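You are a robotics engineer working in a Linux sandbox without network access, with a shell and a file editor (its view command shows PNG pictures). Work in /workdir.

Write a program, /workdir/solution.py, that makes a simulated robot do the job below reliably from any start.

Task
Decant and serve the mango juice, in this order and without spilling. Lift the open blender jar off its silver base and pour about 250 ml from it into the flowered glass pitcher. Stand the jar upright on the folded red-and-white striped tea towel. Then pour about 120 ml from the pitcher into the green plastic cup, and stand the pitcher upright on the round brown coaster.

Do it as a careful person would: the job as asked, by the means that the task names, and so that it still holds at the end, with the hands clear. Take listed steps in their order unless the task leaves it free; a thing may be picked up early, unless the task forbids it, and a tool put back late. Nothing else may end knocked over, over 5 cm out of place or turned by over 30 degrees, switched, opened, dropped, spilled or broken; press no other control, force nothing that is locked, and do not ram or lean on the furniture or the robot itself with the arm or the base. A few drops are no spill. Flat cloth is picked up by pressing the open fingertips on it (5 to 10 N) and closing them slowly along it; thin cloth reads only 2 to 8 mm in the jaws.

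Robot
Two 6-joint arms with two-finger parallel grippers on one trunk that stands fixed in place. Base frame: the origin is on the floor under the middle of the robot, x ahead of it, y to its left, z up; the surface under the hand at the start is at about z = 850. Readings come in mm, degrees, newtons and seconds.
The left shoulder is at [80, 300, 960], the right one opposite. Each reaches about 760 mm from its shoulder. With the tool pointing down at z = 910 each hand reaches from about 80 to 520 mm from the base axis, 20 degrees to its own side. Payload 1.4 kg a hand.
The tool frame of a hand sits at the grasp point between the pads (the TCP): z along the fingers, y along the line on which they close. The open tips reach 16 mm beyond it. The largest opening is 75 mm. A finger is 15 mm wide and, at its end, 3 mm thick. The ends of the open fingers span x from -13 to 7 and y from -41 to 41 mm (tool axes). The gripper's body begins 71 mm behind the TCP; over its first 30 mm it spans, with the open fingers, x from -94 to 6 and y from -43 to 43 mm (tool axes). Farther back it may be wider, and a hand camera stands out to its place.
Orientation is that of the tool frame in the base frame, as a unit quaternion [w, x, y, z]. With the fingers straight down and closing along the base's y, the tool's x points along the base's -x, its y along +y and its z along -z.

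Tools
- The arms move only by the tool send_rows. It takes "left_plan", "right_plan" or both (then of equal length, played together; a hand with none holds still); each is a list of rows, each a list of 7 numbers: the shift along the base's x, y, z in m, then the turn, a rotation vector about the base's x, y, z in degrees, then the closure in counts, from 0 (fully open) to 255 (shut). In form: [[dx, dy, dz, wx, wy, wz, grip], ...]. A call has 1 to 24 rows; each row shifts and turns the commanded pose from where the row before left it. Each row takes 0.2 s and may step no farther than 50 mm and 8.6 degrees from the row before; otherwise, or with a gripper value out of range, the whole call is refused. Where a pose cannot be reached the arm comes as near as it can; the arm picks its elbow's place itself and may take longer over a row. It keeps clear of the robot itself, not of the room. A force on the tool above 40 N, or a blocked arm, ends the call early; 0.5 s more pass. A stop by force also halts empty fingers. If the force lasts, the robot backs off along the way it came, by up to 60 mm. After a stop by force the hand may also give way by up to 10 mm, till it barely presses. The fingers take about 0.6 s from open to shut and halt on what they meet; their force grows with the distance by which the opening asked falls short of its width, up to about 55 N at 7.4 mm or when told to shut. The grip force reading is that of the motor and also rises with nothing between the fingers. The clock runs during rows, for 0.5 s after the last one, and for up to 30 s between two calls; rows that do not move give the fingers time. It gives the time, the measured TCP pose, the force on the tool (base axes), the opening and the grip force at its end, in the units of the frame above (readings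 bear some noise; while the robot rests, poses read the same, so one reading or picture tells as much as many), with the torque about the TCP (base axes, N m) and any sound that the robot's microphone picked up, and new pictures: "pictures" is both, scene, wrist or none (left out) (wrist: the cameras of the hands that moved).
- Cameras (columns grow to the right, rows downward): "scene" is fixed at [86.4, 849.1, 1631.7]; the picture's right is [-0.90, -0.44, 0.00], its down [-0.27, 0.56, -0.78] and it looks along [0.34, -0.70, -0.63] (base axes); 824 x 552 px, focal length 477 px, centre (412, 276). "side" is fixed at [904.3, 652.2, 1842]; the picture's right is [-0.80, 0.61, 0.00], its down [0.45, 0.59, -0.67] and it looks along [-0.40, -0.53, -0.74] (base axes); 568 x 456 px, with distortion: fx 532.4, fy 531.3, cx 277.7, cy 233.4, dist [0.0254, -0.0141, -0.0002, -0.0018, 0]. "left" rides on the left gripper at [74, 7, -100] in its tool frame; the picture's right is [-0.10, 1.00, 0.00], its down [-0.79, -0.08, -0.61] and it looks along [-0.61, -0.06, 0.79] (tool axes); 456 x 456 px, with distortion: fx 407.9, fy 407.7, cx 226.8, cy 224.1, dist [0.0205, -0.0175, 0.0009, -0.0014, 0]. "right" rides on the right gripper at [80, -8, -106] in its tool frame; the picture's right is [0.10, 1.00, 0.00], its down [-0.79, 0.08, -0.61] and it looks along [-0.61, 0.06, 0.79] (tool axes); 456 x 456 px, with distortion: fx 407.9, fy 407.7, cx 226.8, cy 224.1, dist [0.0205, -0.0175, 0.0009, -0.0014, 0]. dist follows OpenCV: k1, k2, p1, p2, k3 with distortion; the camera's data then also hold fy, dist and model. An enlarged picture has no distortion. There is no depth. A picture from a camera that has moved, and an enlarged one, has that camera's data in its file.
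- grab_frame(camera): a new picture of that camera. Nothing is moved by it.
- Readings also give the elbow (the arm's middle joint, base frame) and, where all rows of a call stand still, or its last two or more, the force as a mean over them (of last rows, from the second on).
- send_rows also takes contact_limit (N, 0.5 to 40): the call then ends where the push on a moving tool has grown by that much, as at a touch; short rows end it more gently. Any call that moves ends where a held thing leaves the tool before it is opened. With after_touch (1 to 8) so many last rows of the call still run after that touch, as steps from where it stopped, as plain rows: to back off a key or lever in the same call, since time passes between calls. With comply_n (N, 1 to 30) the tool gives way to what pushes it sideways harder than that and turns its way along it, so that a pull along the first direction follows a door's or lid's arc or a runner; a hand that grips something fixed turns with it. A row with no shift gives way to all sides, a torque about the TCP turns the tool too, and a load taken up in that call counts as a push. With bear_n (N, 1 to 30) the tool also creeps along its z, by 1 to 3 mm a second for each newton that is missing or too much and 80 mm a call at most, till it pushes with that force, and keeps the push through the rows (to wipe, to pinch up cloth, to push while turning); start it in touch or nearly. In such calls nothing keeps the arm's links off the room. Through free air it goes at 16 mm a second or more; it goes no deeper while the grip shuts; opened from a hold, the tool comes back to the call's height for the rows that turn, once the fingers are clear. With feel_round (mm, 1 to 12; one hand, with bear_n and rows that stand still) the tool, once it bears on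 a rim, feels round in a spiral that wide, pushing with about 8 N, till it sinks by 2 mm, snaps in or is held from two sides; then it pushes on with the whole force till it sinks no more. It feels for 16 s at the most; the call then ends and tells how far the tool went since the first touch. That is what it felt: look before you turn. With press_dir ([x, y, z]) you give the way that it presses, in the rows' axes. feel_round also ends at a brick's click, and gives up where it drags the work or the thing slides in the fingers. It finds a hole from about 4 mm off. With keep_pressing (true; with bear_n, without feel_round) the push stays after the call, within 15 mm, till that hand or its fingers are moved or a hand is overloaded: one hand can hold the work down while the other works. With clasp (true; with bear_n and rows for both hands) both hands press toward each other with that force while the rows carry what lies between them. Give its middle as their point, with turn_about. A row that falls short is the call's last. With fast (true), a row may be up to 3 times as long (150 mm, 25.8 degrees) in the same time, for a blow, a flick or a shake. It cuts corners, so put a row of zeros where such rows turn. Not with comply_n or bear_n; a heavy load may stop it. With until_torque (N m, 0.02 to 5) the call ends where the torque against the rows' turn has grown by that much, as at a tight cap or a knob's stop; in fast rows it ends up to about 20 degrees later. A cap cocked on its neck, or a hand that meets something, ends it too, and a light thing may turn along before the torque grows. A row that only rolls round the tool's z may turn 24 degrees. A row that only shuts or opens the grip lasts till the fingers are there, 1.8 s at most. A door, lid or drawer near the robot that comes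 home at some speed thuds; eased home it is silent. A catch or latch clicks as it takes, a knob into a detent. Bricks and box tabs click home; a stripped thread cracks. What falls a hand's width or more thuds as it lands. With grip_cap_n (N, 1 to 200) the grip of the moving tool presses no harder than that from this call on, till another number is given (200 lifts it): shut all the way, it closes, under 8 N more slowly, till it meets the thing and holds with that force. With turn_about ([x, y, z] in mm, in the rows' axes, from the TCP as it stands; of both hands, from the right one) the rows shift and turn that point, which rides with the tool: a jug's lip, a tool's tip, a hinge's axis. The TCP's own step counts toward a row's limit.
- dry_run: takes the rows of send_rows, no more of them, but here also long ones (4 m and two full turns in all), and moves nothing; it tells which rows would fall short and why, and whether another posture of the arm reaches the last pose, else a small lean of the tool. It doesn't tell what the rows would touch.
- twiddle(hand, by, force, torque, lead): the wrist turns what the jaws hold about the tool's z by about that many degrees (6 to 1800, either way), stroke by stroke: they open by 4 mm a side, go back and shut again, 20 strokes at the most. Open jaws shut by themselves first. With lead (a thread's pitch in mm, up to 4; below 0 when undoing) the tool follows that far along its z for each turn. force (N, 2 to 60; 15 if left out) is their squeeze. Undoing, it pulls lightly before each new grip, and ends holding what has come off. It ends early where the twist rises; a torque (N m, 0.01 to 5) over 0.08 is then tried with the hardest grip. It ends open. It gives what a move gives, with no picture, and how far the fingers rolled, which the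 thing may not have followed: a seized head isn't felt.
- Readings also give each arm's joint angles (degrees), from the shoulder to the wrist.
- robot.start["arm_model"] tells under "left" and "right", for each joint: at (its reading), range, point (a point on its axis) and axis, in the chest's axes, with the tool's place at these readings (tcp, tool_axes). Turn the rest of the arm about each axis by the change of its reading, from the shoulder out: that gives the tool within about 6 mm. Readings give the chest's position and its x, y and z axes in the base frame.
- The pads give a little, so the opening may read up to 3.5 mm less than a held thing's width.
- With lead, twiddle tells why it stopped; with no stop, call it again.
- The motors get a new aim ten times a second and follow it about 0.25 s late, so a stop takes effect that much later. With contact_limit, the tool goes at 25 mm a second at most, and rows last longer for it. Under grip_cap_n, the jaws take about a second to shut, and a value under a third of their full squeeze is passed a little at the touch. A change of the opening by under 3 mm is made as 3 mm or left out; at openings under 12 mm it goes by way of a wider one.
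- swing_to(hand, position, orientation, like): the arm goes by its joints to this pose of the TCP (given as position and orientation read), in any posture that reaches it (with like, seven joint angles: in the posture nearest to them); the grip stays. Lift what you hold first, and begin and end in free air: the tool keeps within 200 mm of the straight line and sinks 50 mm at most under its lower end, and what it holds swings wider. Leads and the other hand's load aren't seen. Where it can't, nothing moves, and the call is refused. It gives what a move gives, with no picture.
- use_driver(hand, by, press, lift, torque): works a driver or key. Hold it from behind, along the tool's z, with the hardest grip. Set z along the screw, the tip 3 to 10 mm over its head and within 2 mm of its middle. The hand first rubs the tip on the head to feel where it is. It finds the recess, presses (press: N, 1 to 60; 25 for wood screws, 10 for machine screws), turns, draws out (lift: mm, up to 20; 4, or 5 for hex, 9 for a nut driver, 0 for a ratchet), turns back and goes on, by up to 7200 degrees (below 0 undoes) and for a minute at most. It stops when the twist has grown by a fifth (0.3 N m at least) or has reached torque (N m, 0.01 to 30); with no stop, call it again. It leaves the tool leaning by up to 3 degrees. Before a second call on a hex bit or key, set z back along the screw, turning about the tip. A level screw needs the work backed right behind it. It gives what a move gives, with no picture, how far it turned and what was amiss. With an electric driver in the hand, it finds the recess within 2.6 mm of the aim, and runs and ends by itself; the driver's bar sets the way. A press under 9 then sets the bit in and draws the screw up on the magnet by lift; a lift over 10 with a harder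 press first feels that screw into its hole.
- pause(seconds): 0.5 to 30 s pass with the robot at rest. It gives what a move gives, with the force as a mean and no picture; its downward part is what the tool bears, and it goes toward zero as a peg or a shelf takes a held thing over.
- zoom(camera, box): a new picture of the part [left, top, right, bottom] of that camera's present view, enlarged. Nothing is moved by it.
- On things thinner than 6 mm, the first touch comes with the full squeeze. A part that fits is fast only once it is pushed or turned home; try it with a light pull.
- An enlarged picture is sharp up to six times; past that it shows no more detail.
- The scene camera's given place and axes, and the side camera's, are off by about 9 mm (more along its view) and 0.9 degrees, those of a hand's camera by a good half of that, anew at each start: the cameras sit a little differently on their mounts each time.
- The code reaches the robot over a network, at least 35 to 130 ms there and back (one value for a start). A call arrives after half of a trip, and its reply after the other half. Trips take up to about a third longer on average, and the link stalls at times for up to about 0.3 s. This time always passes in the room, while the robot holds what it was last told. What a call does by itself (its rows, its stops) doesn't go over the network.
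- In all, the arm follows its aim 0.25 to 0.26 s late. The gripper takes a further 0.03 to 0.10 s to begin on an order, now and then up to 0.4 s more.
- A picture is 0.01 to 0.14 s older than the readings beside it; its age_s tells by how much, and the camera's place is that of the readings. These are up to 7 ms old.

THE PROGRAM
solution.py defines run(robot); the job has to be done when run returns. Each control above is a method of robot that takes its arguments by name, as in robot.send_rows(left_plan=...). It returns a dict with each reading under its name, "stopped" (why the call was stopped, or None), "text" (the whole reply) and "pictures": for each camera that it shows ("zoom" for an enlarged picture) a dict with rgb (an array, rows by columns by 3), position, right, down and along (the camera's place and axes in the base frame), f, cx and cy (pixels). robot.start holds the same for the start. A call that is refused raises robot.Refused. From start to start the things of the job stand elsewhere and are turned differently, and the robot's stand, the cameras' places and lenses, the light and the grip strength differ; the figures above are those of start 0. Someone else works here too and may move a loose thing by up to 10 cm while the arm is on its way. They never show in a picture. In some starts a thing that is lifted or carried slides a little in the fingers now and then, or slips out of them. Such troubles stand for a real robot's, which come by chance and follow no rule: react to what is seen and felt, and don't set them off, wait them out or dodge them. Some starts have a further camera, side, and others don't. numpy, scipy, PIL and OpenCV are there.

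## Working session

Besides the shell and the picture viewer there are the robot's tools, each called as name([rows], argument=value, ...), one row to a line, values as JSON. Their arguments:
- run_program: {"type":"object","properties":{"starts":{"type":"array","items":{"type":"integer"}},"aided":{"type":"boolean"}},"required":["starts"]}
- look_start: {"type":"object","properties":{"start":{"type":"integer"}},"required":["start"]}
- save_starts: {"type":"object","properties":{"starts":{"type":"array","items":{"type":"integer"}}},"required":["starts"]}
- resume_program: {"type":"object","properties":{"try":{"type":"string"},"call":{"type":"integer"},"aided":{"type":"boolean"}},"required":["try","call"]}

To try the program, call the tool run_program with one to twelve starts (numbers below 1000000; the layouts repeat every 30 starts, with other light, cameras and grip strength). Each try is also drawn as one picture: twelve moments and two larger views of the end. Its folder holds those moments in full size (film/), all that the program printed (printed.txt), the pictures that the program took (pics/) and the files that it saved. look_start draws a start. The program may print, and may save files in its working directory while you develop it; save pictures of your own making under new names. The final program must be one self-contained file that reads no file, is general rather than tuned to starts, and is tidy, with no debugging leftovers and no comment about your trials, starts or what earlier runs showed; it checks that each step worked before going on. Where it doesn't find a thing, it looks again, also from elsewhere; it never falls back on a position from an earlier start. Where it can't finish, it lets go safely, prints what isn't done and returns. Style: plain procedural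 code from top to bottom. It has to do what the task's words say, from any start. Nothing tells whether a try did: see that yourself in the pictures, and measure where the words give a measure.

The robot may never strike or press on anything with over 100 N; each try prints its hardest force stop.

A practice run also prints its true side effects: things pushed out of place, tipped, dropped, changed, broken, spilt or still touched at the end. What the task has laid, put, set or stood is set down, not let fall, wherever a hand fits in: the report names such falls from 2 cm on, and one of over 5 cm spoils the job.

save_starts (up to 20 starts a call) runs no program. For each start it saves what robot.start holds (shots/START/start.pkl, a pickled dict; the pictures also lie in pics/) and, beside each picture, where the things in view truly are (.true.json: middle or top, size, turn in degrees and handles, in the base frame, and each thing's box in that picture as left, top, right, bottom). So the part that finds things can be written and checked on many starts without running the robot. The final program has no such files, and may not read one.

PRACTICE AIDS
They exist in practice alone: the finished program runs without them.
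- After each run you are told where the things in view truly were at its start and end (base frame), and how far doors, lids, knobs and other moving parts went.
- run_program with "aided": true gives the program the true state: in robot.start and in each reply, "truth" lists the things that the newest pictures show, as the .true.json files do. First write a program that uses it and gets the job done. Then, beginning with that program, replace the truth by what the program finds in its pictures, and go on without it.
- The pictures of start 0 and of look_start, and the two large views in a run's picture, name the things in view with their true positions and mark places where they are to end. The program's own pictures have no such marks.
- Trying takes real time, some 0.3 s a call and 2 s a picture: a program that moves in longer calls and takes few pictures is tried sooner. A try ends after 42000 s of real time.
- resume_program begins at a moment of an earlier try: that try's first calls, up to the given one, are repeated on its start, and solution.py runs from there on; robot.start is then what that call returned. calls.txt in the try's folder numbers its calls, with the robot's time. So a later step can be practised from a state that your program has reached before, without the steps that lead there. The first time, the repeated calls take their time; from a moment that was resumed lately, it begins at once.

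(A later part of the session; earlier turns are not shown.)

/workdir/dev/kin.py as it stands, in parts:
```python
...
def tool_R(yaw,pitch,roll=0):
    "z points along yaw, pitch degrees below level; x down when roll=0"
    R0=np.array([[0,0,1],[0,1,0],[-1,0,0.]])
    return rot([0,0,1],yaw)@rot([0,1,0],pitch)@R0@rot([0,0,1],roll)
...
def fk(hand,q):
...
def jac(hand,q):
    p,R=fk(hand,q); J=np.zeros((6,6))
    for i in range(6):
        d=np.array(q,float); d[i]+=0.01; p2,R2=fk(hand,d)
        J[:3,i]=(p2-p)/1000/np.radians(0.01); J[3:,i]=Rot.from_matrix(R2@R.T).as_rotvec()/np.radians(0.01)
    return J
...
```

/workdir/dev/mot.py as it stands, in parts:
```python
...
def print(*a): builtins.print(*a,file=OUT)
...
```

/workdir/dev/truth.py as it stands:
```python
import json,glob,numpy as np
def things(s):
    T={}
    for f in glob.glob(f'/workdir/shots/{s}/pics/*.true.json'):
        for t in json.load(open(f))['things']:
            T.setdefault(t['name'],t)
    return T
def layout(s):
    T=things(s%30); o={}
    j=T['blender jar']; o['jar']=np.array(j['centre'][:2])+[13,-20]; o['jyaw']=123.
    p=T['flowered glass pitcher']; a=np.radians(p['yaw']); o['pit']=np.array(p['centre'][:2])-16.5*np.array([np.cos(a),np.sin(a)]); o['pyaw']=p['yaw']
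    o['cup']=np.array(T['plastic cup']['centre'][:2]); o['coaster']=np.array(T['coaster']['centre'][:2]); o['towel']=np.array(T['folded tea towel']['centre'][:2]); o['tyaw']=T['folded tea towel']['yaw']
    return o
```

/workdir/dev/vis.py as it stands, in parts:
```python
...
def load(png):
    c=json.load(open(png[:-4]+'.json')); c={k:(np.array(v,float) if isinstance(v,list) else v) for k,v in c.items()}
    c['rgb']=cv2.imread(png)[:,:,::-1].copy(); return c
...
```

View /workdir/v/m1.jpg

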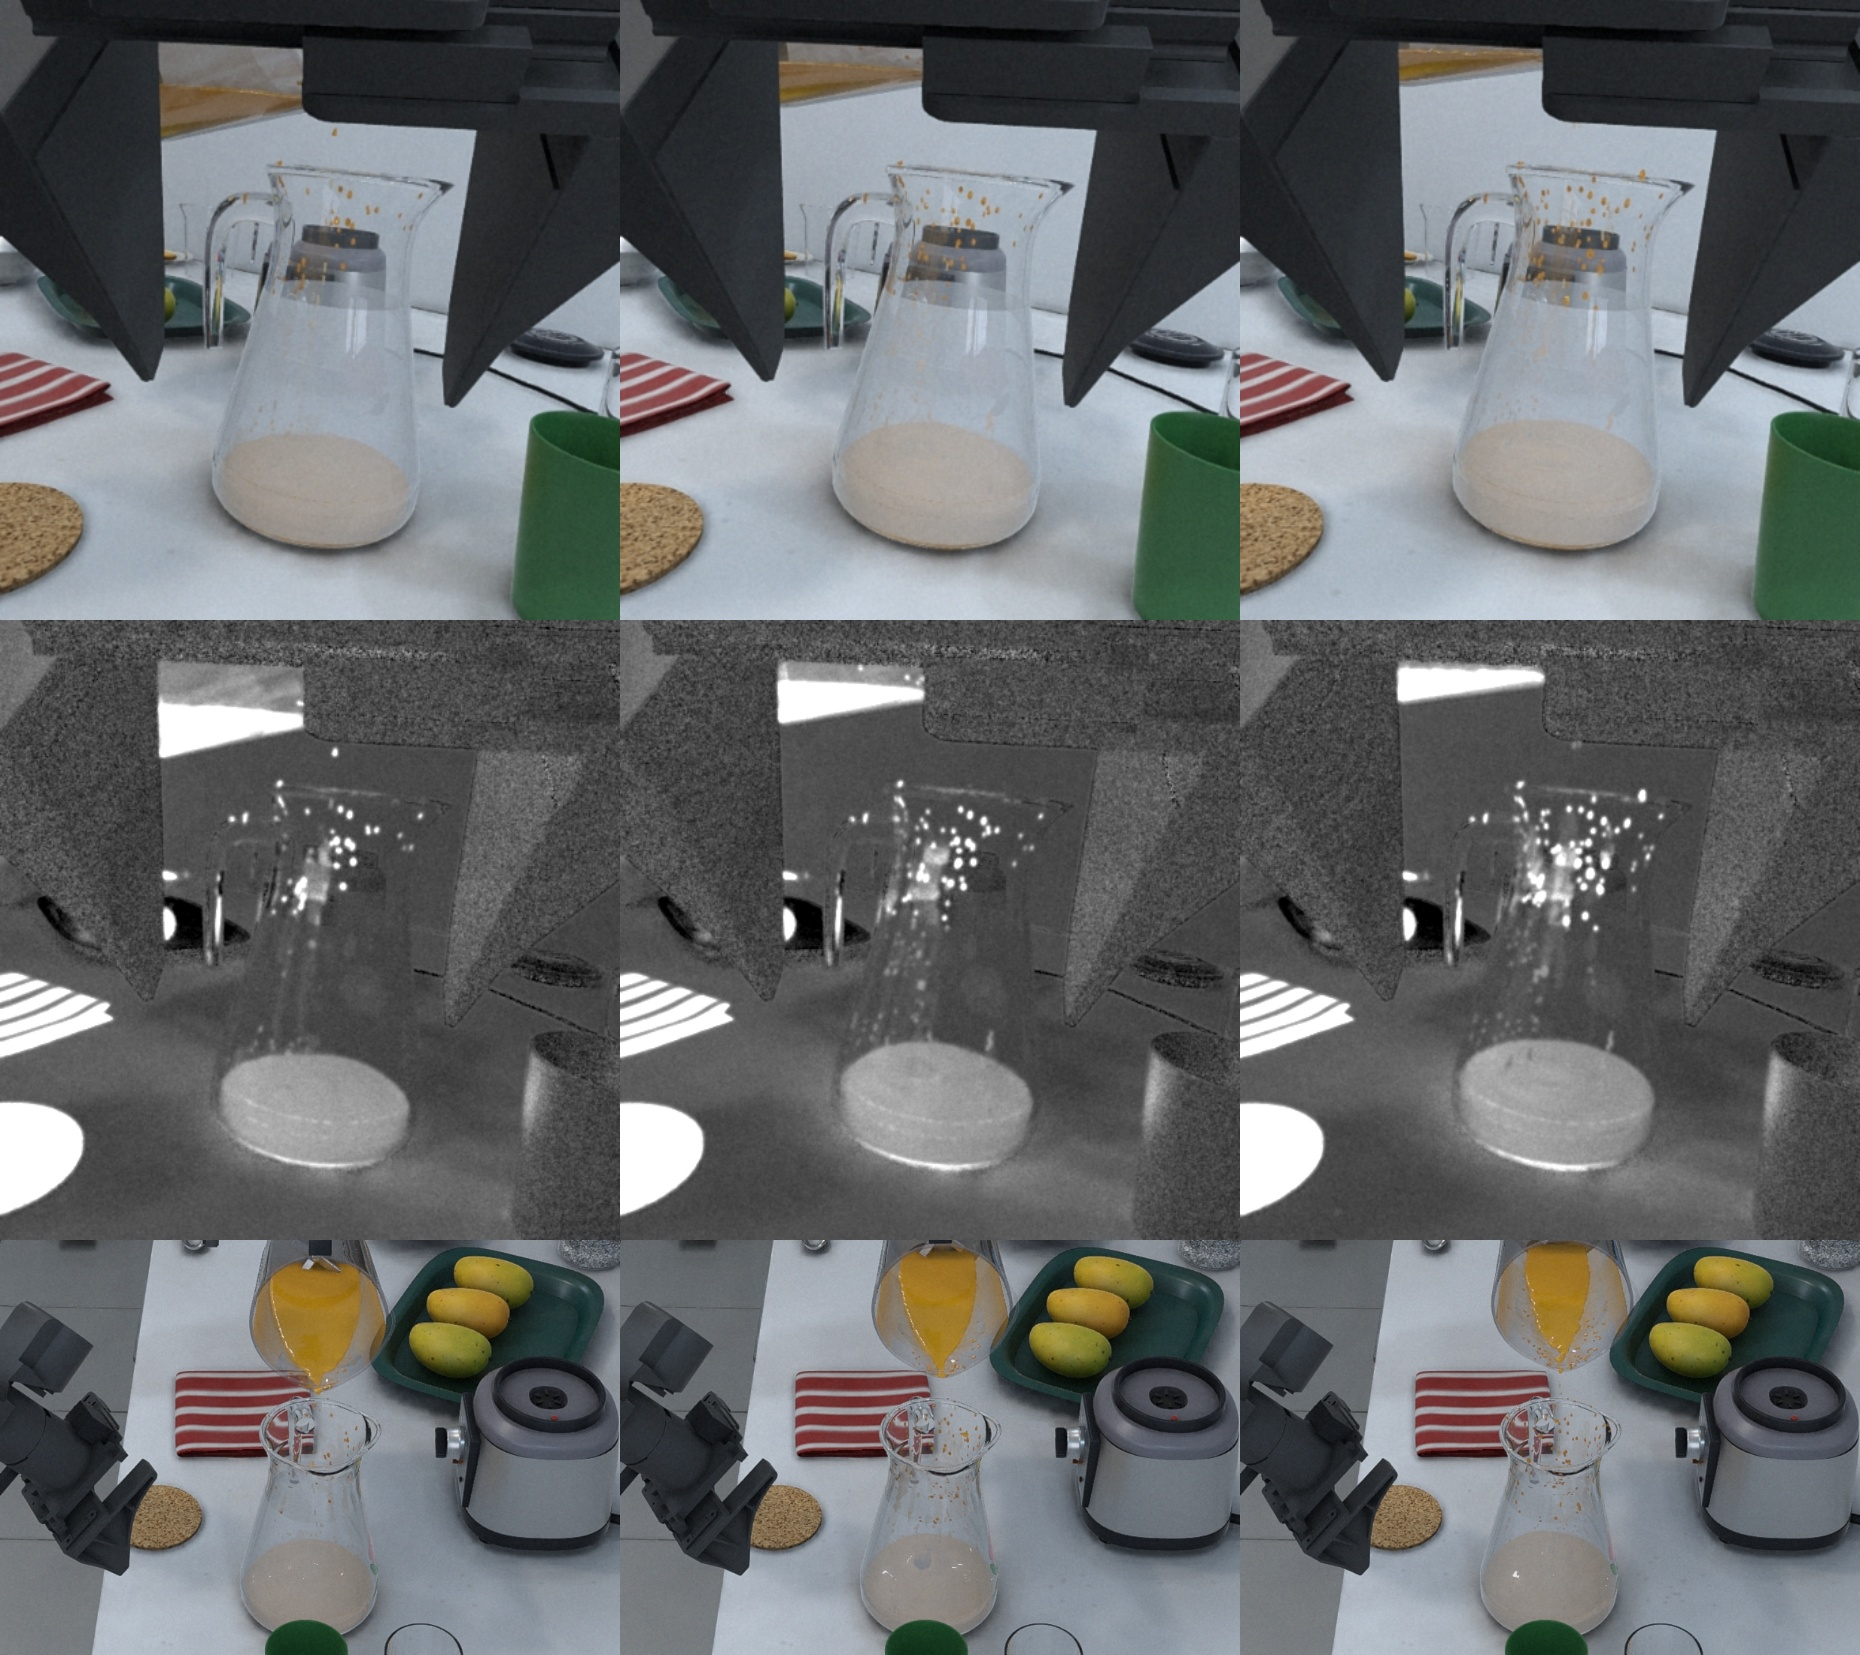

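```bash
mkdir -p /workdir/src && cd /workdir && cat > src/a_geo.py <<'E'
"""Decant juice from the blender jar into the pitcher, then serve a cup of it.

Lengths are in mm, angles in degrees, forces in N and volumes in ml.  Poses are 4 x 4
matrices; most functions take whole arrays of them.  A thing's frame has its origin under
the middle of its foot, z along its axis and x toward its handle.
"""
import cv2
import numpy as np
from scipy.spatial.transform import Rotation

JAR_POUR = 250.0
CUP_POUR = 120.0
COUNTER = 850.0
HANDS = {"left": 1.0, "right": -1.0}
OTHER = {"left": "right", "right": "left"}
UP = np.array([0.0, 0.0, 1.0])

S = {}      # what the program knows and has commanded; filled by run()


class GiveUp(Exception):
    """A step cannot be done safely."""


# ---------------------------------------------------------------- poses

def shift(x=0.0, y=0.0, z=0.0):
    xyz = np.stack(np.broadcast_arrays(x, y, z), -1)
    T = np.tile(np.eye(4), xyz.shape[:-1] + (1, 1))
    T[..., :3, 3] = xyz
    return T


def turn(axis, angle):
    a = np.radians(angle)
    i, j = ("xyz".index(axis) + 1) % 3, ("xyz".index(axis) + 2) % 3
    T = np.tile(np.eye(4), np.shape(a) + (1, 1))
    T[..., i, i] = T[..., j, j] = np.cos(a)
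    T[..., j, i], T[..., i, j] = np.sin(a), -np.sin(a)
    return T


def inv(T):
    return np.linalg.inv(T)


def place(T):
    return T[..., :3, 3]


def carry(T, points):
    """Points (n, 3) of the frame T, in the outer frame."""
    return np.asarray(points, float) @ np.swapaxes(T[..., :3, :3], -1, -2) + T[..., None, :3, 3]


def nudge(T, d):
    """T shifted by d[:3] and turned about its own origin by the rotation vector d[3:]."""
    d = np.asarray(d, float)
    R = Rotation.from_rotvec(np.radians(d[..., 3:]).reshape(-1, 3)).as_matrix()
    out = shift(*np.moveaxis(place(T) + d[..., :3], -1, 0))
    out[..., :3, :3] = R.reshape(d.shape[:-1] + (3, 3)) @ T[..., :3, :3]
    return out


def between(A, B):
    """The d for which nudge(A, d) is B."""
    R = B[..., :3, :3] @ np.swapaxes(A[..., :3, :3], -1, -2)
    w = Rotation.from_matrix(R.reshape(-1, 3, 3)).as_rotvec().reshape(R.shape[:-1])
    return np.concatenate([place(B) - place(A), np.degrees(w)], -1)


def blend(A, B, n=12):
    return nudge(A, np.linspace(0, 1, n)[:, None] * between(A, B))


def size(v):
    return np.linalg.norm(v, axis=-1)


def unit(v):
    return v / np.maximum(size(v), 1e-9)[..., None]


def yaw_of(T):
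    return np.degrees(np.arctan2(T[..., 1, 0], T[..., 0, 0]))


def tilt_of(T):
    return np.degrees(np.arccos(np.clip(T[..., 2, 2], -1, 1)))


def upright(point, yaw):
    return shift(*np.moveaxis(np.asarray(point, float), -1, 0)) @ turn("z", yaw)


def ring(r, z, n=12):
    a = np.arange(n) * 2 * np.pi / n
    return np.stack([r * np.cos(a), r * np.sin(a), np.full(n, float(z))], -1)


def grid(*values):
    return [v.ravel() for v in np.meshgrid(*values, indexing="ij")]


def pointing(yaw, pitch):
    """The tool with its fingers toward yaw and pitch below level, its camera underneath."""
    return turn("z", yaw) @ turn("y", 90.0 + np.asarray(pitch))


# ---------------------------------------------------------------- the arms

ARM_ROOT = np.array([60.0, 300.0, 960.0])
SHOULDER, UPPER_ARM, FOREARM, WRIST = 20.0, 264.0, 252.3, 74.0
WRIST_IN_TOOL = np.array([-43.7, 0.0, -166.4])
ELBOW_STRAIGHT = 13.76
JOINT_LOW = np.array([-148, -88, ELBOW_STRAIGHT, -88, 2, -118.0])
JOINT_HIGH = np.array([173, 118, 175, 88, 178, 118.0])
STIFFNESS = np.radians([80, 80, 80, 10, 10, 10.0]) * 1000      # N mm per degree
FRICTION = np.array([0.12, 0.4, 0.5, 0.42, 0.3, 0.3])          # degrees of lag
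FRICTION_PER_SAG = np.array([0, 0.09, 0.07, 0.025, 0.025, 0.015])
NO_LOAD = np.zeros(4)       # a load is (weight * its place in the tool frame, weight)

# Balls (x, y, z, radius) round the hand in the tool frame: fingers, body, wrist and camera.
HAND_BALLS = np.array([
    [-5, 0, -2, 26], [-25, 0, -42, 40], [-22, 0, -86, 46], [-66, 0, -86, 46],
    [-44, 0, -128, 38], [-44, 0, -166, 46], [12, 0, -130, 14], [45, 0, -117, 14],
    [77, 0, -105, 20.0]])
FINGER_BALLS = 3


def joints_for(hand, T):
    """Joint angles for a tool pose; beyond reach, the elbow's angle falls under straight."""
    s = HANDS[hand]
    x, y, z = T[..., :3, 0], T[..., :3, 1], T[..., :3, 2]
    d = carry(T, WRIST_IN_TOOL[None])[..., 0, :] - ARM_ROOT * [1, s, 1]
    swing = np.arctan2(d[..., 1], d[..., 0])
    out = np.stack([np.cos(swing), np.sin(swing), 0 * swing], -1)
    pitch = np.arctan2((z * out).sum(-1), z[..., 2])
    pitch = np.where(pitch < -1.0, pitch + 2 * np.pi, pitch)
    r = np.hypot(d[..., 0], d[..., 1]) - SHOULDER - WRIST * np.sin(pitch)
    h = d[..., 2] - WRIST * np.cos(pitch)
    c = (r * r + h * h - UPPER_ARM ** 2 - FOREARM ** 2) / (2 * UPPER_ARM * FOREARM)
    elbow = np.arccos(np.clip(c, -1, 1)) - np.maximum(c - 1, 0)
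    q2 = np.arctan2(r, h) - np.arctan2(FOREARM * np.sin(elbow), UPPER_ARM + FOREARM * np.cos(elbow))
    q3 = elbow + np.radians(ELBOW_STRAIGHT)
    q5 = np.pi / 2 + s * np.arcsin(np.clip((z * np.cross(UP, out)).sum(-1), -1, 1))
    under = out * np.cos(pitch)[..., None] - UP * np.sin(pitch)[..., None]
    q6 = s * np.arctan2((under * y).sum(-1), (under * x).sum(-1))
    return np.degrees(np.stack([-s * swing, q2, q3, pitch - q2 - q3, q5, q6], -1))


def arm_frames(hand, q):
    """The frames of the six joints and of the tool."""
    s = HANDS[hand]
    root = shift(*(ARM_ROOT * [1, s, 1])) @ turn("z", -s * q[..., 0])
    shoulder = root @ shift(SHOULDER) @ turn("y", q[..., 1])
    elbow = shoulder @ shift(z=UPPER_ARM) @ turn("y", q[..., 2] - ELBOW_STRAIGHT)
    pitch = elbow @ shift(z=FOREARM) @ turn("y", q[..., 3] + ELBOW_STRAIGHT)
    yaw = pitch @ shift(z=WRIST) @ turn("x", -s * (q[..., 4] - 90))
    roll = yaw @ turn("z", -s * q[..., 5])
    return root, shoulder, elbow, pitch, yaw, roll, roll @ shift(*-WRIST_IN_TOOL)


def tool_at(hand, q):
    return arm_frames(hand, q)[-1]


def sag(hand, q, load):
    """How far each joint must be commanded beyond its aim to bear a load."""
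    s = HANDS[hand]
    *frames, tool = arm_frames(hand, q)
    moment = (tool[..., :3, :] @ load[..., None])[..., 0]
    torques = [sign * (F[..., :3, axis] * np.cross(moment - load[..., 3:] * place(F), UP)).sum(-1)
               for F, axis, sign in zip(frames, (2, 1, 1, 1, 0, 2), (-s, 1, 1, 1, -s, -s))]
    return np.stack(torques, -1) / STIFFNESS


def joint_room(hand, q, load=NO_LOAD):
    """Degrees left to the nearest joint limit, also for the command that bears the load."""
    both = np.stack([q, q + sag(hand, q, load)]) if load[3] else q[None]
    return np.minimum(both - JOINT_LOW, JOINT_HIGH - both).min((0, -1))


def arm_balls(hand, q):
    """Centres and radii of balls that cover the hand and the arm."""
    _, shoulder, elbow, pitch, _, _, tool = arm_frames(hand, q)
    along = np.array([0.25, 0.5, 0.75, 1.0])[:, None] * UP
    centres = [carry(tool, HAND_BALLS[:, :3]), carry(pitch, [[0, 0, WRIST / 2]]),
               carry(elbow, along * FOREARM), carry(shoulder, along * UPPER_ARM)]
    return np.concatenate(centres, -2), np.r_[HAND_BALLS[:, 3], 42, 40, 36, 34, 42, 42, 42, 42, 50]


E
cat > dev/t_geo.py <<'E'
exec(open('src/a_geo.py').read())
import sys; sys.path.insert(0,'dev'); import kin
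for h in HANDS:
    q=np.array([10,30,80,-20,120,40.]); T=tool_at(h,q); p,R=kin.fk(h,q)
    print(np.abs(T[:3,3]-p).max(),np.abs(T[:3,:3]-R).max(),joints_for(h,T))
    com=np.array([30,80,10.]);F=9*UP
    print(np.degrees(kin.jac(h,q).T@np.r_[F,np.cross(R@com/1000,F)]/[80,80,80,10,10,10]).round(2),sag(h,q,np.r_[com*9,9]).round(2))
print(np.abs(pointing(30,20)[:3,:3]-kin.tool_R(30,20)).max())
import pickle
L=pickle.load(open('runs/010_start17/log.pkl','rb')); ims=[]
for run in ('010_start17','010_start5','009_start3'):
  L=pickle.load(open(f'runs/{run}/log.pkl','rb'))
  Z=[r for t,r,c in L if 'scene' in r.get('pictures',{})]
  r=Z[-1]; c=r['pictures']['scene']; im=cv2.resize(c['rgb'][:,:,::-1],None,fx=2,fy=2,interpolation=cv2.INTER_CUBIC)
  for h in HANDS:
    C,rad=arm_balls(h,np.delete(np.array(r[h+'_joint angles']),2)); d=C-c['position']; z=d@c['along']
    for k in range(len(C)): cv2.circle(im,(int(2*(c['cx']+c['f']*d[k]@c['right']/z[k])),int(2*(c['cy']+c['f']*d[k]@c['down']/z[k]))),int(2*c['f']*rad[k]/z[k]),(0,0,255),1)
  ims.append(im)
cv2.imwrite('v/m1.jpg',np.vstack(ims[1:])[::1,::1])
E
python3 dev/t_geo.py
```

```text
1.1368683772161603e-13 1.3877787807814457e-16 [ 10.  30.  80. -20. 120.  40.]
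[  0.    -3.88  -3.03 -11.33  -0.    -0.72] [ -0.    -3.88  -3.03 -11.33  -0.    -0.72]
1.1368683772161603e-13 1.3877787807814457e-16 [ 10.  30.  80. -20. 120.  40.]
[ -0.    -4.28  -3.43 -14.49   0.     5.6 ] [  0.    -4.28  -3.43 -14.5    0.     5.6 ]
1.1102230246251565e-16
```

View /workdir/v/m1.jpg

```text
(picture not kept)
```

```bash
cd /workdir && python3 - <<'E'
s=open('src/a_geo.py').read()
s=s.replace('''    [-5, 0, -2, 26], [-25, 0, -42, 40], [-22, 0, -86, 46], [-66, 0, -86, 46],
    [-44, 0, -128, 38], [-44, 0, -166, 46], [12, 0, -130, 14], [45, 0, -117, 14],
    [77, 0, -105, 20.0]])
FINGER_BALLS = 3''','''    [-5, 0, -4, 30], [-18, 30, -52, 36], [-18, -30, -52, 36], [-22, 0, -86, 46],
    [-66, 0, -86, 46], [-44, 0, -128, 38], [-44, 0, -166, 44], [12, 0, -130, 14],
    [45, 0, -120, 14], [78, 0, -110, 22.0]])
FINGER_BALLS = 5''')
s=s.replace("carry(pitch, [[0, 0, WRIST / 2]]),","carry(pitch, [[0, 0, 37], [-58, 0, 68]]),").replace("HAND_BALLS[:, 3], 42, 40,","HAND_BALLS[:, 3], 42, 42, 46,")
open('src/a_geo.py','w').write(s)
E
cat > src/b_shapes.py <<'E'
# ---------------------------------------------------------------- the things

# Upright cones (x, bottom z, top z, bottom radius, top radius) that cover each thing.
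BULK = {
    "jar": [(0, 0, 232, 53, 64), (82, 55, 232, 16, 16), (104, 55, 232, 15, 15)],
    "pitcher": [(0, 0, 165, 70, 42), (0, 165, 216, 42, 49), (-48, 195, 216, 8, 12),
                (66, 180, 207, 14, 14), (91, 100, 200, 11, 11)],
    "cup": [(0, 0, 100, 29, 38)],
    "glass": [(0, 0, 125, 35, 35)],
    "blender": [(0, 0, 112, 110, 110), (0, 112, 165, 98, 62)],
    "towel": [(0, 0, 17, 100, 100)],
    "coaster": [(0, 0, 6, 50, 50)],
}
HEIGHT = {name: max(cone[2] for cone in cones) for name, cones in BULK.items()}
JAR_SEAT = 150.0        # the jar's foot above the foot of the blender

# The inside of each vessel as (radius, z), the tip of its spout, and its weight and centre.
INSIDE = {
    "jar": [(47, 14), (50, 60), (59, 232)],
    "pitcher": [(58, 4), (65, 14), (64, 30), (38, 165), (38, 190), (44, 216)],
    "cup": [(26, 3), (35, 100)],
}
LIP = {"jar": np.array([-64.0, 0, 232]), "pitcher": np.array([-58.0, 0, 216])}
EMPTY = {"jar": (5.9, [14, 0, 85]), "pitcher": (8.2, [8, 0, 95])}
JUICE_WEIGHT = 0.0103

# Where the lip is held while tilting: (tilt, distance back from the mouth, height over it).
POUR_PATH = {
    "jar": np.array([(0, 110, 170), (30, 70, 145), (50, 30, 98), (60, 10, 70), (70, 4, 48),
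                     (80, 4, 33), (95, 4, 26)]),
    "pitcher": np.array([(0, 60, 260), (30, 50, 235), (50, 30, 180), (70, 8, 92), (80, 4, 48),
                         (88, 4, 32), (105, 4, 30)]),
}


def skin(name):
    """Points on the outside of a thing."""
    rings = [ring(r0 + (r1 - r0) * t, z0 + (z1 - z0) * t, 10 if r0 > 20 else 2) + [x, 0, 0]
             for x, z0, z1, r0, r1 in BULK[name] for t in np.linspace(0, 1, 2 + (z1 - z0) // 80)]
    return np.concatenate(rings)


def inner_radius(name, z):
    r, zs = np.array(INSIDE[name], float).T
    return np.interp(z, zs, r, left=0)


def volume_under(name, level):
    z = np.linspace(INSIDE[name][0][1], max(level, INSIDE[name][0][1]), 60)
    return np.pi * np.mean(inner_radius(name, z) ** 2) * (z[-1] - z[0]) / 1000


def level_of(name, volume):
    z = np.linspace(INSIDE[name][0][1], HEIGHT[name], 60)
    return np.interp(volume, [volume_under(name, level) for level in z], z)


def cells(name, tilt):
    """Millilitre by millilitre, the inside of a tilted vessel from its lowest place up."""
    x, z = grid(np.arange(-69, 70, 2.0), np.arange(1, HEIGHT[name], 2.0))
    ml = 2 * np.sqrt(np.maximum(inner_radius(name, z) ** 2 - x * x, 0)) * 4 / 1000
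    height = x * np.sin(np.radians(tilt)) + z * np.cos(np.radians(tilt))
    order = np.argsort(np.where(ml > 0, height, np.inf))[:np.count_nonzero(ml)]
    return np.stack([x, 0 * x, z], -1)[order], height[order], ml[order]


def kept_at(name, tilt):
    """What a vessel can still hold at this tilt."""
    _, height, ml = cells(name, tilt)
    r, z = np.array(INSIDE[name][1:], float).T
    brink = (z * np.cos(np.radians(tilt)) - r * np.sin(np.radians(tilt)))[z > 150].max()
    return ml[height < brink].sum()


def tilt_keeping(name, volume):
    tilts = np.arange(105, 30, -2.5)
    return np.interp(volume, [kept_at(name, t) for t in tilts], tilts)


def load_of(name, grasp, tilt=0.0):
    """The load on a tool that holds the vessel at the pose grasp of the vessel's frame."""
    weight, centre = EMPTY[name]
    points, _, ml = cells(name, tilt)
    juice = JUICE_WEIGHT * ml * (np.cumsum(ml) <= S["juice"][name])
    return inv(grasp) @ np.r_[weight * np.array(centre) + juice @ points, weight + juice.sum()]


def handle_grasps(name):
    """Tool poses across the handle, from either side: the jaws close toward the vessel."""
    if name == "jar":
        side, pitch, z = grid([-90, 90], np.arange(-15, 21, 5), [120, 145])
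        bar = shift(101 + 0.04 * z, 0, z) @ turn("y", 2.3)
    else:
        side, pitch, z = grid([-90, 90], np.arange(0, 31, 5), [137])
        bar = shift(93, 0, z)
    return bar @ pointing(side, pitch) @ shift(z=10)


def rim_grasps():
    """Tool poses that pinch the pitcher's rim lengthwise, away from its spout and handle."""
    spot, side, pitch = grid([-130, -110, -90, -70, -50, 50, 70, 90, 110, 130], [-1, 1], [20, 30, 40])
    lean = turn("z", spot) @ shift(40, 8 * side, 204) @ turn("y", 10)
    return lean @ pointing(90 * side, pitch)


def pouring(name, mouth, yaw, tilt):
    """The pose of a vessel at this tilt on its way to pour into the given mouth."""
    tilts, back, height = POUR_PATH[name].T
    lip = shift(np.interp(tilt, tilts, back), 0, np.interp(tilt, tilts, height))
    return upright(mouth, yaw) @ lip @ turn("y", -np.asarray(tilt)) @ shift(*-LIP[name])


def top_of(name):
    return place(located(name)) + HEIGHT[name] * UP


E
cat > src/e_plan.py <<'E'
# ---------------------------------------------------------------- room to move

ROOMY = 9.0         # room is counted in degrees to a joint limit, or in units of 2.5 mm of gap
TIGHT = 1.5
CARRY_HEIGHT = COUNTER + 150


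def cones_of(poses):
    """The cones (x, y, z0, z1, r0, r1) that cover the given standing things."""
    rows = [[*carry(T, [[x, 0, 0]])[0, :2], T[2, 3] + z0, T[2, 3] + z1, r0, r1]
            for name, T in poses.items() for x, z0, z1, r0, r1 in BULK[name.split()[0]]]
    return np.array(rows).reshape(-1, 6)


def standing(*without):
    """The poses of all known things that no hand holds."""
    return {name: located(name) for name in S["found"]
            if name not in without and name not in S["parent"]}


def gap(points, radii, poses):
    """The least distance from balls (..., n, 3) to the given standing things."""
    least = np.full(points.shape[:-2], 500.0)
    for x, y, z0, z1, r0, r1 in cones_of(poses):
        z = points[..., 2]
        side = np.hypot(points[..., 0] - x, points[..., 1] - y) - np.interp(z, [z0, z1], [r0, r1])
        end = np.maximum(z - z1, z0 - z)
        d = np.hypot(np.maximum(side, 0), np.maximum(end, 0)) + np.minimum(np.maximum(side, end), 0)
        least = np.minimum(least, (d - radii).min(-1))
    return least


def ball_gap(points, radii, centres, others):
    d = (points ** 2).sum(-1)[..., None] + (centres ** 2).sum(-1) - 2 * points @ centres.T
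    return ((np.sqrt(np.maximum(d, 0)) - others).min(-1) - radii).min(-1)


def moving_balls(hand, q, name=None, grasp=None):
    """Balls round an arm in the postures q, and round what it holds."""
    centres, radii = arm_balls(hand, q)
    if name is None:
        return centres, radii
    points = carry(tool_at(hand, q) @ inv(grasp), skin(name))
    return np.concatenate([centres, points], -2), np.r_[radii, np.full(points.shape[-2], 3.0)]


def holding(hand):
    """What a hand holds and the tool's pose in that thing's frame, or two times None."""
    name = S[hand]["holds"]
    return (name, inv(S["pose"][name])) if name else (None, None)


def room(hand, q, poses, name=None, grasp=None, load=NO_LOAD, avoid=None):
    """The room of an arm in the postures q among standing things and the balls to avoid."""
    centres, radii = moving_balls(hand, q, name, grasp)
    arm = len(arm_balls(hand, np.zeros(6))[1])
    clear = np.minimum(gap(centres, radii, poses), (centres[..., :arm, 2] - radii[:arm]).min(-1) - COUNTER)
    if avoid is not None:
        clear = np.minimum(clear, ball_gap(centres, radii, *avoid) - 10)
    return np.minimum(joint_room(hand, q, load), clear / 2.5)


def other_arm(hand):
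    other = OTHER[hand]
    return moving_balls(other, S[other]["aim"], *holding(other))


def route(hand, goal):
    """Postures that lead round all obstacles to the posture goal; a held vessel stays upright."""
    start, rng = S[hand]["aim"], S["random"]
    name, grasp = holding(hand)
    t = np.linspace(0, 1, 37)
    bumps = np.stack([np.interp(t, [0, 1 / 3, 2 / 3], [0, 1, 0]), np.interp(t, [1 / 3, 2 / 3, 1], [0, 1, 0])], -1)
    for spread, count in ((0, 1), (0.5, 60), (1, 150), (1.8, 300)):
        detours = bumps @ (rng.normal(size=(count, 2, 6)) * 0.6 + rng.normal(size=(count, 1, 6))) * spread
        if name:
            A, B = tool_at(hand, np.stack([start, goal])) @ inv(grasp)
            vessel = nudge(A, t[:, None] * between(A, B) + detours * [50, 50, 40, 0, 0, 12])
            q = joints_for(hand, vessel @ grasp)
        else:
            q = start + t[:, None] * (goal - start) + detours * [16, 18, 18, 20, 16, 10]
        free = room(hand, q, standing(), name, grasp, S[hand]["load"], other_arm(hand))
        wanted = np.minimum(ROOMY, np.minimum(free[0, 0] + 20 * t, free[0, -1] + 20 * (1 - t)))
        lack = np.maximum(wanted - free, 0).max(-1)
        if name:
            lowest = min(A[2, 3], B[2, 3], CARRY_HEIGHT) - 5
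            lack = np.maximum(lack, (lowest - vessel[..., 2, 3].min(-1)) / 2.5)
        best = np.argmin(size(np.diff(q, axis=1)).sum(-1) + 100 * lack)
        if lack[best] < 1 + 2 * spread:
            return q[best]
    raise GiveUp(f"no free way for the {hand} arm")


# ---------------------------------------------------------------- choosing grasps and poses

YAWS = np.arange(-180, 180, 7.5)


def lead_in(grasp, distance):
    """The tool pose this far before a grasp: behind a handle, or above the rim."""
    if grasp[2, 3] > 190:
        return shift(z=distance / 2) @ grasp
    return grasp @ shift(z=-distance)


def pick_room(hand, name, poses, grasp, around, lift):
    """The room for taking a vessel that stands at any of the poses."""
    tools = poses[..., None, :, :] @ np.stack([lead_in(grasp, d) for d in (85, 40, 0)])
    free = room(hand, joints_for(hand, tools), around).min(-1)
    raised = shift(z=np.array([0, lift])) @ poses[..., None, :, :] @ grasp
    loaded = joint_room(hand, joints_for(hand, raised), load_of(name, grasp)).min(-1)
    return np.minimum(free, loaded)


def pour_room(hand, name, grasp, mouth, around):
    """For each of YAWS, the room for tilting a vessel over a mouth."""
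    tilts = np.array([0, 25, 50, 65, 75, 85, POUR_PATH[name][-1, 0]])
    q = joints_for(hand, pouring(name, mouth, YAWS[:, None], tilts) @ grasp)
    free = joint_room(hand, q).min(-1)
    near = free > 0
    free[near] = room(hand, q[near], around, name, grasp, load_of(name, grasp, 30)).min(-1)
    return free


def stand_room(hand, name, grasp, spot, around):
    """For each of YAWS, the room for standing a vessel on a spot and drawing the hand off."""
    down = upright(spot, YAWS)
    q = joints_for(hand, shift(z=np.array([-10, 60, CARRY_HEIGHT - spot[2]])) @ down[:, None] @ grasp)
    free = room(hand, q, around, name, grasp, load_of(name, grasp)).min(-1)
    return np.minimum(free, room(hand, joints_for(hand, down @ lead_in(grasp, 60)), around))


def best_yaw(free, near):
    """The yaw with enough room that is the least turn away from the yaw near."""
    turned = np.abs((YAWS - near + 180) % 360 - 180)
    k = np.argmax(np.minimum(free, 2 * ROOMY) - turned / 30)
    if free[k] < -2:
        raise GiveUp("the place is out of reach or too crowded")
    return YAWS[k]


def lift_of(name):
    return 45.0 if name == "jar" else CARRY_HEIGHT - COUNTER


def around_later(name):
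    """The things that will stand round a vessel when its turn comes."""
    around = standing(name, "towel", "coaster")
    if name == "pitcher" and S["juice"]["pitcher"] == 0:
        around["jar"] = upright(top_of("towel"), 90)
    return around


def serving_options(name, into, onto):
    """Each (hand, grasp, room for the pour and for standing the vessel down afterwards)."""
    around, options = around_later(name), []
    for hand in HANDS:
        for grasp in handle_grasps(name):
            free = stand_room(hand, name, grasp, top_of(onto), around).max()
            if free > 0:
                free = min(free, pour_room(hand, name, grasp, top_of(into), around).max())
            options.append((hand, grasp, free))
    return options


def grasp_rooms(name, poses, options):
    """The room of each option (first axis) for a vessel that stands at each of the poses."""
    around = {k: T for k, T in around_later(name).items() if (name, k) != ("jar", "blender")}
    return np.array([np.minimum(free, pick_room(hand, name, poses, grasp, around, lift_of(name)))
                     if free > 0 else np.full(poses.shape[:-2], free - 50.0)
                     for hand, grasp, free in options])


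def choose_grasp(name, options):
    """The hand and the handle grasp with the most room, and that room."""
    free = grasp_rooms(name, located(name), options)
    steep = np.array([abs(grasp[2, 2] + 0.1) for _, grasp, _ in options])
    k = np.argmax(np.minimum(free, 1.6 * ROOMY) - 4 * steep)
    return options[k][0], options[k][1], free[k]


def choose_shift(options):
    """How to move the pitcher by its rim so that its handle comes within easy reach."""
    now = located("pitcher")
    dx, dy, dyaw = grid([0, -40, -80, -120], [-60, 0, 60], np.arange(-105, 106, 15))
    moves = np.stack([dx, dy, 0 * dx, 0 * dx, 0 * dx, dyaw], -1)
    ways = nudge(now, moves[:, None] * np.linspace(0, 1, 6)[:, None])
    around = standing("pitcher")
    clear = gap(carry(ways, skin("pitcher")), 0.0, around)
    clear = np.minimum(clear[:, -1], clear[:, 1:].min(-1) + 10) / 2.5
    on_counter = ways[:, -1, 0, 3] > min(place(located(k))[0] for k in ("cup", "coaster")) + 40
    gain = np.minimum(grasp_rooms("pitcher", ways[:, -1], options).max(0), 1.6 * ROOMY)
    gain = np.where(on_counter | (dx == 0), gain, -99) - np.hypot(dx, dy) / 80 - np.abs(dyaw) / 60
    best = (-np.inf,)
    for hand in HANDS:
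        for grasp in rim_grasps():
            start = pick_room(hand, "pitcher", now, grasp, around, 20)
            if start < TIGHT:
                continue
            q = joints_for(hand, shift(z=15) @ ways @ grasp)
            free = room(hand, q, around, load=load_of("pitcher", grasp)).min(-1)
            free = np.minimum(np.minimum(free, start), clear)
            score = gain + 2 * np.minimum(free - 0.7 * ROOMY, 0) - 12 * grasp[2, 2]
            score[free < TIGHT] = -np.inf
            if score.max() > best[0]:
                best = (score.max(), hand, grasp, ways[np.argmax(score), -1])
    if len(best) == 1:
        raise GiveUp("the pitcher is out of reach")
    return best[1:]


E
cat > dev/t_plan.py <<'E'
import sys,time; sys.path.insert(0,'dev')
for f in ('a_geo','b_shapes','e_plan'): exec(open(f'src/{f}.py').read())
from truth import layout
def located(n): return S['pose'][n]
def desc(g): return f"side{np.sign(g[1,2]):+.0f} p{-np.degrees(np.arcsin(g[2,2])):.0f} z{g[2,3]:.0f}"
for s in map(int,sys.argv[1:] or range(30)):
    o=layout(s); t0=time.time()
    P={'jar':upright([*o['jar'],1000],123),'blender':upright([*o['jar'],850],0),'pitcher':upright([*o['pit'],850],o['pyaw'])}
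    for k in('cup','coaster','towel'): P[k]=upright([*o[k],850],0)
    for i,d in enumerate([(-155,-330),(-165,-450),(-150,-570),(-140,-700)]): P[f'glass {i}']=upright([*(o['jar']+d),850],0)
    S.update(pose=P,found=list(P),parent={},juice={'jar':380,'pitcher':0},random=np.random.default_rng(0))
    out=f"{s:2d} y{o['pyaw']:4.0f} "
    op=serving_options('pitcher','cup','coaster')
    for k in range(3):
        h,g,f=choose_grasp('pitcher',op); out+=f"P {h[0]} {desc(g)} {f:.1f} (max {max(x[2] for x in op):.0f})| "
        if f>=7: break
        try: h,g,T=choose_shift(op)
        except GiveUp as e: out+='FAIL'; break
        out+=f"shift {h[0]} p{-np.degrees(np.arcsin(g[2,2])):.0f} {between(P['pitcher'],T)[[0,1,5]].round()} "; P['pitcher']=T
    oj=serving_options('jar','pitcher','towel'); h,g,f=choose_grasp('jar',oj); out+=f"J {h[0]} {desc(g)} {f:.1f} (serve {max(x[2] for x in oj):.0f}) {time.time()-t0:.1f}s"
    print(out)
print([ (t,round(kept_at('jar',t))) for t in range(60,92,4)],[(t,round(kept_at('pitcher',t))) for t in range(76,104,4)])
E
python3 dev/t_plan.py
```

```text
 0 y   5 P l side-1 p-0 z137 -7.1 (max 9)| shift l p39 [  0.   0. -60.] P r side+1 p-0 z137 8.1 (max 9)| J l side-1 p-5 z146 -8.0 (serve 9) 1.6s
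 1 y   5 P r side-1 p30 z132 -66.2 (max 9)| shift r p39 [  0.   0. -60.] P r side+1 p10 z135 9.5 (max 9)| J r side-1 p-15 z148 8.7 (serve 9) 1.6s
 2 y 171 P r side-1 p5 z136 9.8 (max 10)| J l side-1 p-5 z121 0.5 (serve 9) 0.8s
 3 y 101 P r side-1 p10 z135 9.1 (max 9)| J l side-1 p-5 z121 7.2 (serve 9) 1.0s
 4 y -81 P l side+1 p5 z136 7.9 (max 10)| J l side-1 p-0 z120 9.2 (serve 9) 0.9s
 5 y   3 P l side-1 p-0 z137 8.1 (max 10)| J l side-1 p-5 z121 0.5 (serve 9) 0.9s
 6 y -12 P r side+1 p-0 z137 -15.1 (max 10)| shift l p39 [ 0.  0. 30.] P l side-1 p-0 z137 8.1 (max 10)| J l side-1 p-0 z120 9.2 (serve 9) 1.9s
 7 y  -6 P r side+1 p-0 z137 -10.3 (max 10)| shift l p39 [ 0.  0. 30.] P l side-1 p5 z136 8.2 (max 10)| J l side-1 p-5 z121 0.5 (serve 9) 2.0s
 8 y  98 P r side-1 p5 z136 8.2 (max 8)| J r side-1 p-10 z122 -6.1 (serve 9) 1.2s
 9 y   7 P l side-1 p-0 z137 -35.0 (max 10)| shift l p29 [ 0.  0. 45.] P l side-1 p10 z135 8.5 (max 10)| J l side-1 p-0 z120 9.2 (serve 9) 1.6s
10 y  14 P l side-1 p5 z136 8.2 (max 10)| J l side-1 p-5 z121 0.5 (serve 9) 1.2s
11 y 178 P r side-1 p-0 z137 -0.1 (max 10)| shift r p20 [  0.   0. -45.] P r side-1 p10 z135 9.9 (max 10)| J l side-1 p-5 z121 0.5 (serve 9) 1.8s
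12 y 100 P r side-1 p10 z135 10.0 (max 10)| J l side-1 p-5 z121 0.3 (serve 9) 0.9s
13 y   2 P l side-1 p-0 z137 -50.2 (max 10)| shift r p39 [-80. -60.  60.] P r side-1 p5 z136 10.0 (max 10)| J l side-1 p-5 z121 -9.2 (serve 9) 2.0s
14 y  -7 P r side+1 p-0 z137 -12.7 (max 10)| shift r p39 [ 0.  0. 60.] P l side-1 p10 z135 9.5 (max 10)| J l side-1 p-0 z120 9.2 (serve 9) 2.0s
15 y  94 P l side-1 p5 z136 7.8 (max 10)| J l side-1 p-5 z121 -0.6 (serve 9) 1.1s
16 y -82 P l side+1 p5 z136 8.7 (max 9)| J l side-1 p-0 z145 -8.4 (serve 9) 1.1s
17 y  -8 P l side-1 p25 z133 -50.0 (max 10)| shift r p20 [-80.   0.  45.] P l side-1 p5 z136 8.0 (max 10)| J l side-1 p-5 z121 0.5 (serve 9) 2.0s
18 y -95 P r side+1 p-0 z137 0.0 (max 10)| shift l p29 [  0.   0. -15.] P l side+1 p5 z136 8.5 (max 10)| J l side-1 p-5 z121 -9.2 (serve 9) 1.8s
19 y  19 P l side-1 p10 z135 -6.4 (max 10)| shift l p39 [ 0.  0. 45.] P l side-1 p10 z135 9.8 (max 10)| J l side-1 p-10 z147 -5.2 (serve 9) 1.8s
20 y -90 P l side+1 p30 z132 3.1 (max 10)| shift l p39 [ 0.  0. 15.] P l side+1 p25 z133 10.0 (max 10)| J l side-1 p-0 z120 8.9 (serve 9) 1.5s
21 y  82 P r side-1 p5 z136 9.9 (max 10)| J l side-1 p-5 z121 0.5 (serve 9) 1.1s
22 y 102 P r side-1 p5 z136 10.0 (max 10)| J r side-1 p-10 z147 8.0 (serve 9) 1.1s
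23 y   1 P l side-1 p-0 z137 -45.4 (max 10)| shift r p39 [ 0.  0. 60.] P r side-1 p10 z135 10.0 (max 10)| J r side-1 p-10 z122 -6.1 (serve 9) 1.8s
24 y 111 P r side-1 p5 z136 10.0 (max 10)| J l side-1 p-5 z121 0.5 (serve 9) 1.0s
25 y -90 P r side+1 p5 z136 8.2 (max 10)| J l side-1 p-5 z121 6.5 (serve 9) 0.9s
26 y  -2 P r side+1 p-0 z137 -19.0 (max 10)| shift r p39 [-40.   0.  75.] P r side-1 p5 z136 9.9 (max 10)| J l side-1 p-5 z121 0.5 (serve 9) 1.8s
27 y-173 P l side+1 p10 z135 8.5 (max 10)| J l side-1 p-0 z120 9.2 (serve 9) 0.9s
28 y  -8 P r side+1 p-0 z137 -15.0 (max 10)| shift l p39 [  0.   0. -30.] P r side+1 p10 z135 8.9 (max 10)| J l side-1 p-5 z121 0.5 (serve 9) 1.9s
29 y-174 P r side+1 p20 z134 -32.2 (max 10)| shift r p39 [ 0.  0. 15.] P r side+1 p15 z134 10.0 (max 10)| J r side-1 p-0 z120 8.9 (serve 9) 1.6s
[(60, 968), (64, 815), (68, 636), (72, 460), (76, 297), (80, 154), (84, 43), (88, 0)] [(76, 578), (80, 433), (84, 309), (88, 196), (92, 109), (96, 49), (100, 13)]
```

```bash
cd /workdir && python3 - <<'E'
s=open('src/b_shapes.py').read()
s=s.replace("[120, 145])","[110, 135])")
s=s.replace('''def load_of(name, grasp, tilt=0.0):''','''def load_of(name, grasp, tilt=0.0, less=0.0):''').replace('<= S["juice"][name])','<= S["juice"][name] - less)')
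open('src/b_shapes.py','w').write(s)
s=open('src/e_plan.py').read()
s=s.replace("return 45.0 if","return 28.0 if")
s=s.replace("def stand_room(hand, name, grasp, spot, around):","def stand_room(hand, name, grasp, spot, around, less=0.0):").replace("grasp, load_of(name, grasp)).min(-1)\n    return np.minimum(free, room(hand, joints_for(hand, down @","grasp, load_of(name, grasp, less=less)).min(-1)\n    return np.minimum(free, room(hand, joints_for(hand, down @")
s=s.replace("top_of(onto), around).max()","top_of(onto), around, JAR_POUR).max()").replace("np.array([-10, 60, CARRY","np.array([0, 60, CARRY")
open('src/e_plan.py','w').write(s)
E
cat >> dev/t_plan.py <<'E'
if len(sys.argv)>1:
    for (h,g,f),p in zip(oj,grasp_rooms('jar',P['jar'],[(h,g,99) for h,g,f in oj])):
        if p>-15: print(h,desc(g),round(f,1),round(p,1),stand_room(h,'jar',g,top_of('towel'),around_later('jar'),250).max().round(1))
E
python3 dev/t_plan.py | sed 's/ P .*| J/ J/' | paste - - - | cut -c1-200; python3 dev/t_plan.py 13;  python3 dev/t_plan.py 8
```

```text
 0 y   5 J l side-1 p-5 z136 -6.9 (serve 9) 1.9s	 1 y   5 J r side-1 p-10 z137 9.2 (serve 9) 1.8s	 2 y 171 J l side-1 p-5 z136 5.5 (serve 9) 0.9s
 3 y 101 J l side-1 p-0 z110 9.2 (serve 9) 1.0s	 4 y -81 J l side-1 p5 z109 9.0 (serve 9) 1.2s	 5 y   3 J l side-1 p-5 z136 5.5 (serve 9) 1.0s
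 6 y -12 J l side-1 p5 z109 9.0 (serve 9) 1.8s	 7 y  -6 J l side-1 p-5 z136 5.5 (serve 9) 1.7s	 8 y  98 J r side-1 p-15 z138 4.1 (serve 9) 1.0s
 9 y   7 J l side-1 p5 z109 9.0 (serve 9) 1.4s	10 y  14 J l side-1 p-5 z136 5.5 (serve 9) 0.9s	11 y 178 J l side-1 p-0 z110 2.0 (serve 9) 1.4s
12 y 100 J l side-1 p-5 z136 1.1 (serve 9) 0.9s	13 y   2 J l side-1 p-5 z111 -4.5 (serve 9) 1.5s	14 y  -7 J l side-1 p5 z109 9.2 (serve 9) 1.7s
15 y  94 J l side-1 p-5 z136 0.2 (serve 9) 0.9s	16 y -82 J l side-1 p5 z134 -7.2 (serve 9) 0.9s	17 y  -8 J l side-1 p-5 z136 5.5 (serve 9) 1.4s
18 y -95 J l side-1 p-5 z111 -4.5 (serve 9) 1.7s	19 y  19 J l side-1 p-5 z136 -7.5 (serve 9) 1.7s	20 y -90 J l side-1 p-0 z110 9.2 (serve 9) 1.5s
21 y  82 J l side-1 p-5 z136 5.5 (serve 9) 1.1s	22 y 102 J r side-1 p-10 z137 6.5 (serve 9) 1.0s	23 y   1 J r side-1 p-15 z138 5.3 (serve 9) 1.8s
24 y 111 J l side-1 p-5 z136 4.0 (serve 9) 1.1s	25 y -90 J l side-1 p-0 z110 9.2 (serve 9) 0.9s	26 y  -2 J l side-1 p-5 z136 5.5 (serve 9) 1.9s
27 y-173 J l side-1 p5 z109 9.0 (serve 9) 0.9s	28 y  -8 J l side-1 p-5 z136 5.5 (serve 9) 2.3s	29 y-174 J r side-1 p-0 z110 9.2 (serve 9) 2.1s
[(60, 968), (64, 815), (68, 636), (72, 460), (76, 297), (80, 154), (84, 43), (88, 0)] [(76, 578), (80, 433), (84, 309), (88, 196), (92, 109), (96, 49), (100, 13)]		
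13 y   2 P l side-1 p-0 z137 -50.2 (max 10)| shift r p39 [-80. -60.  60.] P r side-1 p5 z136 10.0 (max 10)| J l side-1 p-5 z111 -4.5 (serve 9) 2.2s
[(60, 968), (64, 815), (68, 636), (72, 460), (76, 297), (80, 154), (84, 43), (88, 0)] [(76, 578), (80, 433), (84, 309), (88, 196), (92, 109), (96, 49), (100, 13)]
left side-1 p-15 z113 -27.6 17.7 -27.6
left side-1 p-15 z138 -20.2 5.8 -20.2
left side-1 p-10 z112 -12.6 12.1 -12.6
left side-1 p-10 z137 -3.5 -4.9 -3.5
left side-1 p-5 z111 4.6 -4.5 4.6
left side-1 p-5 z136 9.2 -8.6 11.9
left side-1 p-0 z110 9.2 -9.2 10.8
left side-1 p-0 z135 9.2 -13.8 20.8
 8 y  98 P r side-1 p5 z136 8.2 (max 8)| J r side-1 p-15 z138 4.1 (serve 9) 1.8s
[(60, 968), (64, 815), (68, 636), (72, 460), (76, 297), (80, 154), (84, 43), (88, 0)] [(76, 578), (80, 433), (84, 309), (88, 196), (92, 109), (96, 49), (100, 13)]
left side-1 p-15 z113 -43.9 -0.7 -43.9
left side-1 p-15 z138 -32.3 3.9 -32.3
left side-1 p-10 z112 -24.5 1.1 -24.5
left side-1 p-10 z137 -5.4 -4.1 -5.4
left side-1 p-5 z111 -0.6 -3.4 -0.6
left side-1 p-5 z136 8.2 -7.4 8.2
left side-1 p-0 z110 9.2 -8.2 10.8
left side-1 p-0 z135 9.2 -12.8 20.8
left side-1 p5 z109 9.2 -14.8 14.4
right side-1 p-15 z113 -4.7 -0.7 -4.7
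right side-1 p-15 z138 5.3 4.1 5.3
right side-1 p-10 z112 0.2 1.1 0.2
right side-1 p-10 z137 9.2 -5.7 10.2
right side-1 p-5 z111 5.4 -5.4 5.4
right side-1 p-5 z136 9.2 -9.9 15.4
right side-1 p-0 z110 9.2 -10.2 10.8
```

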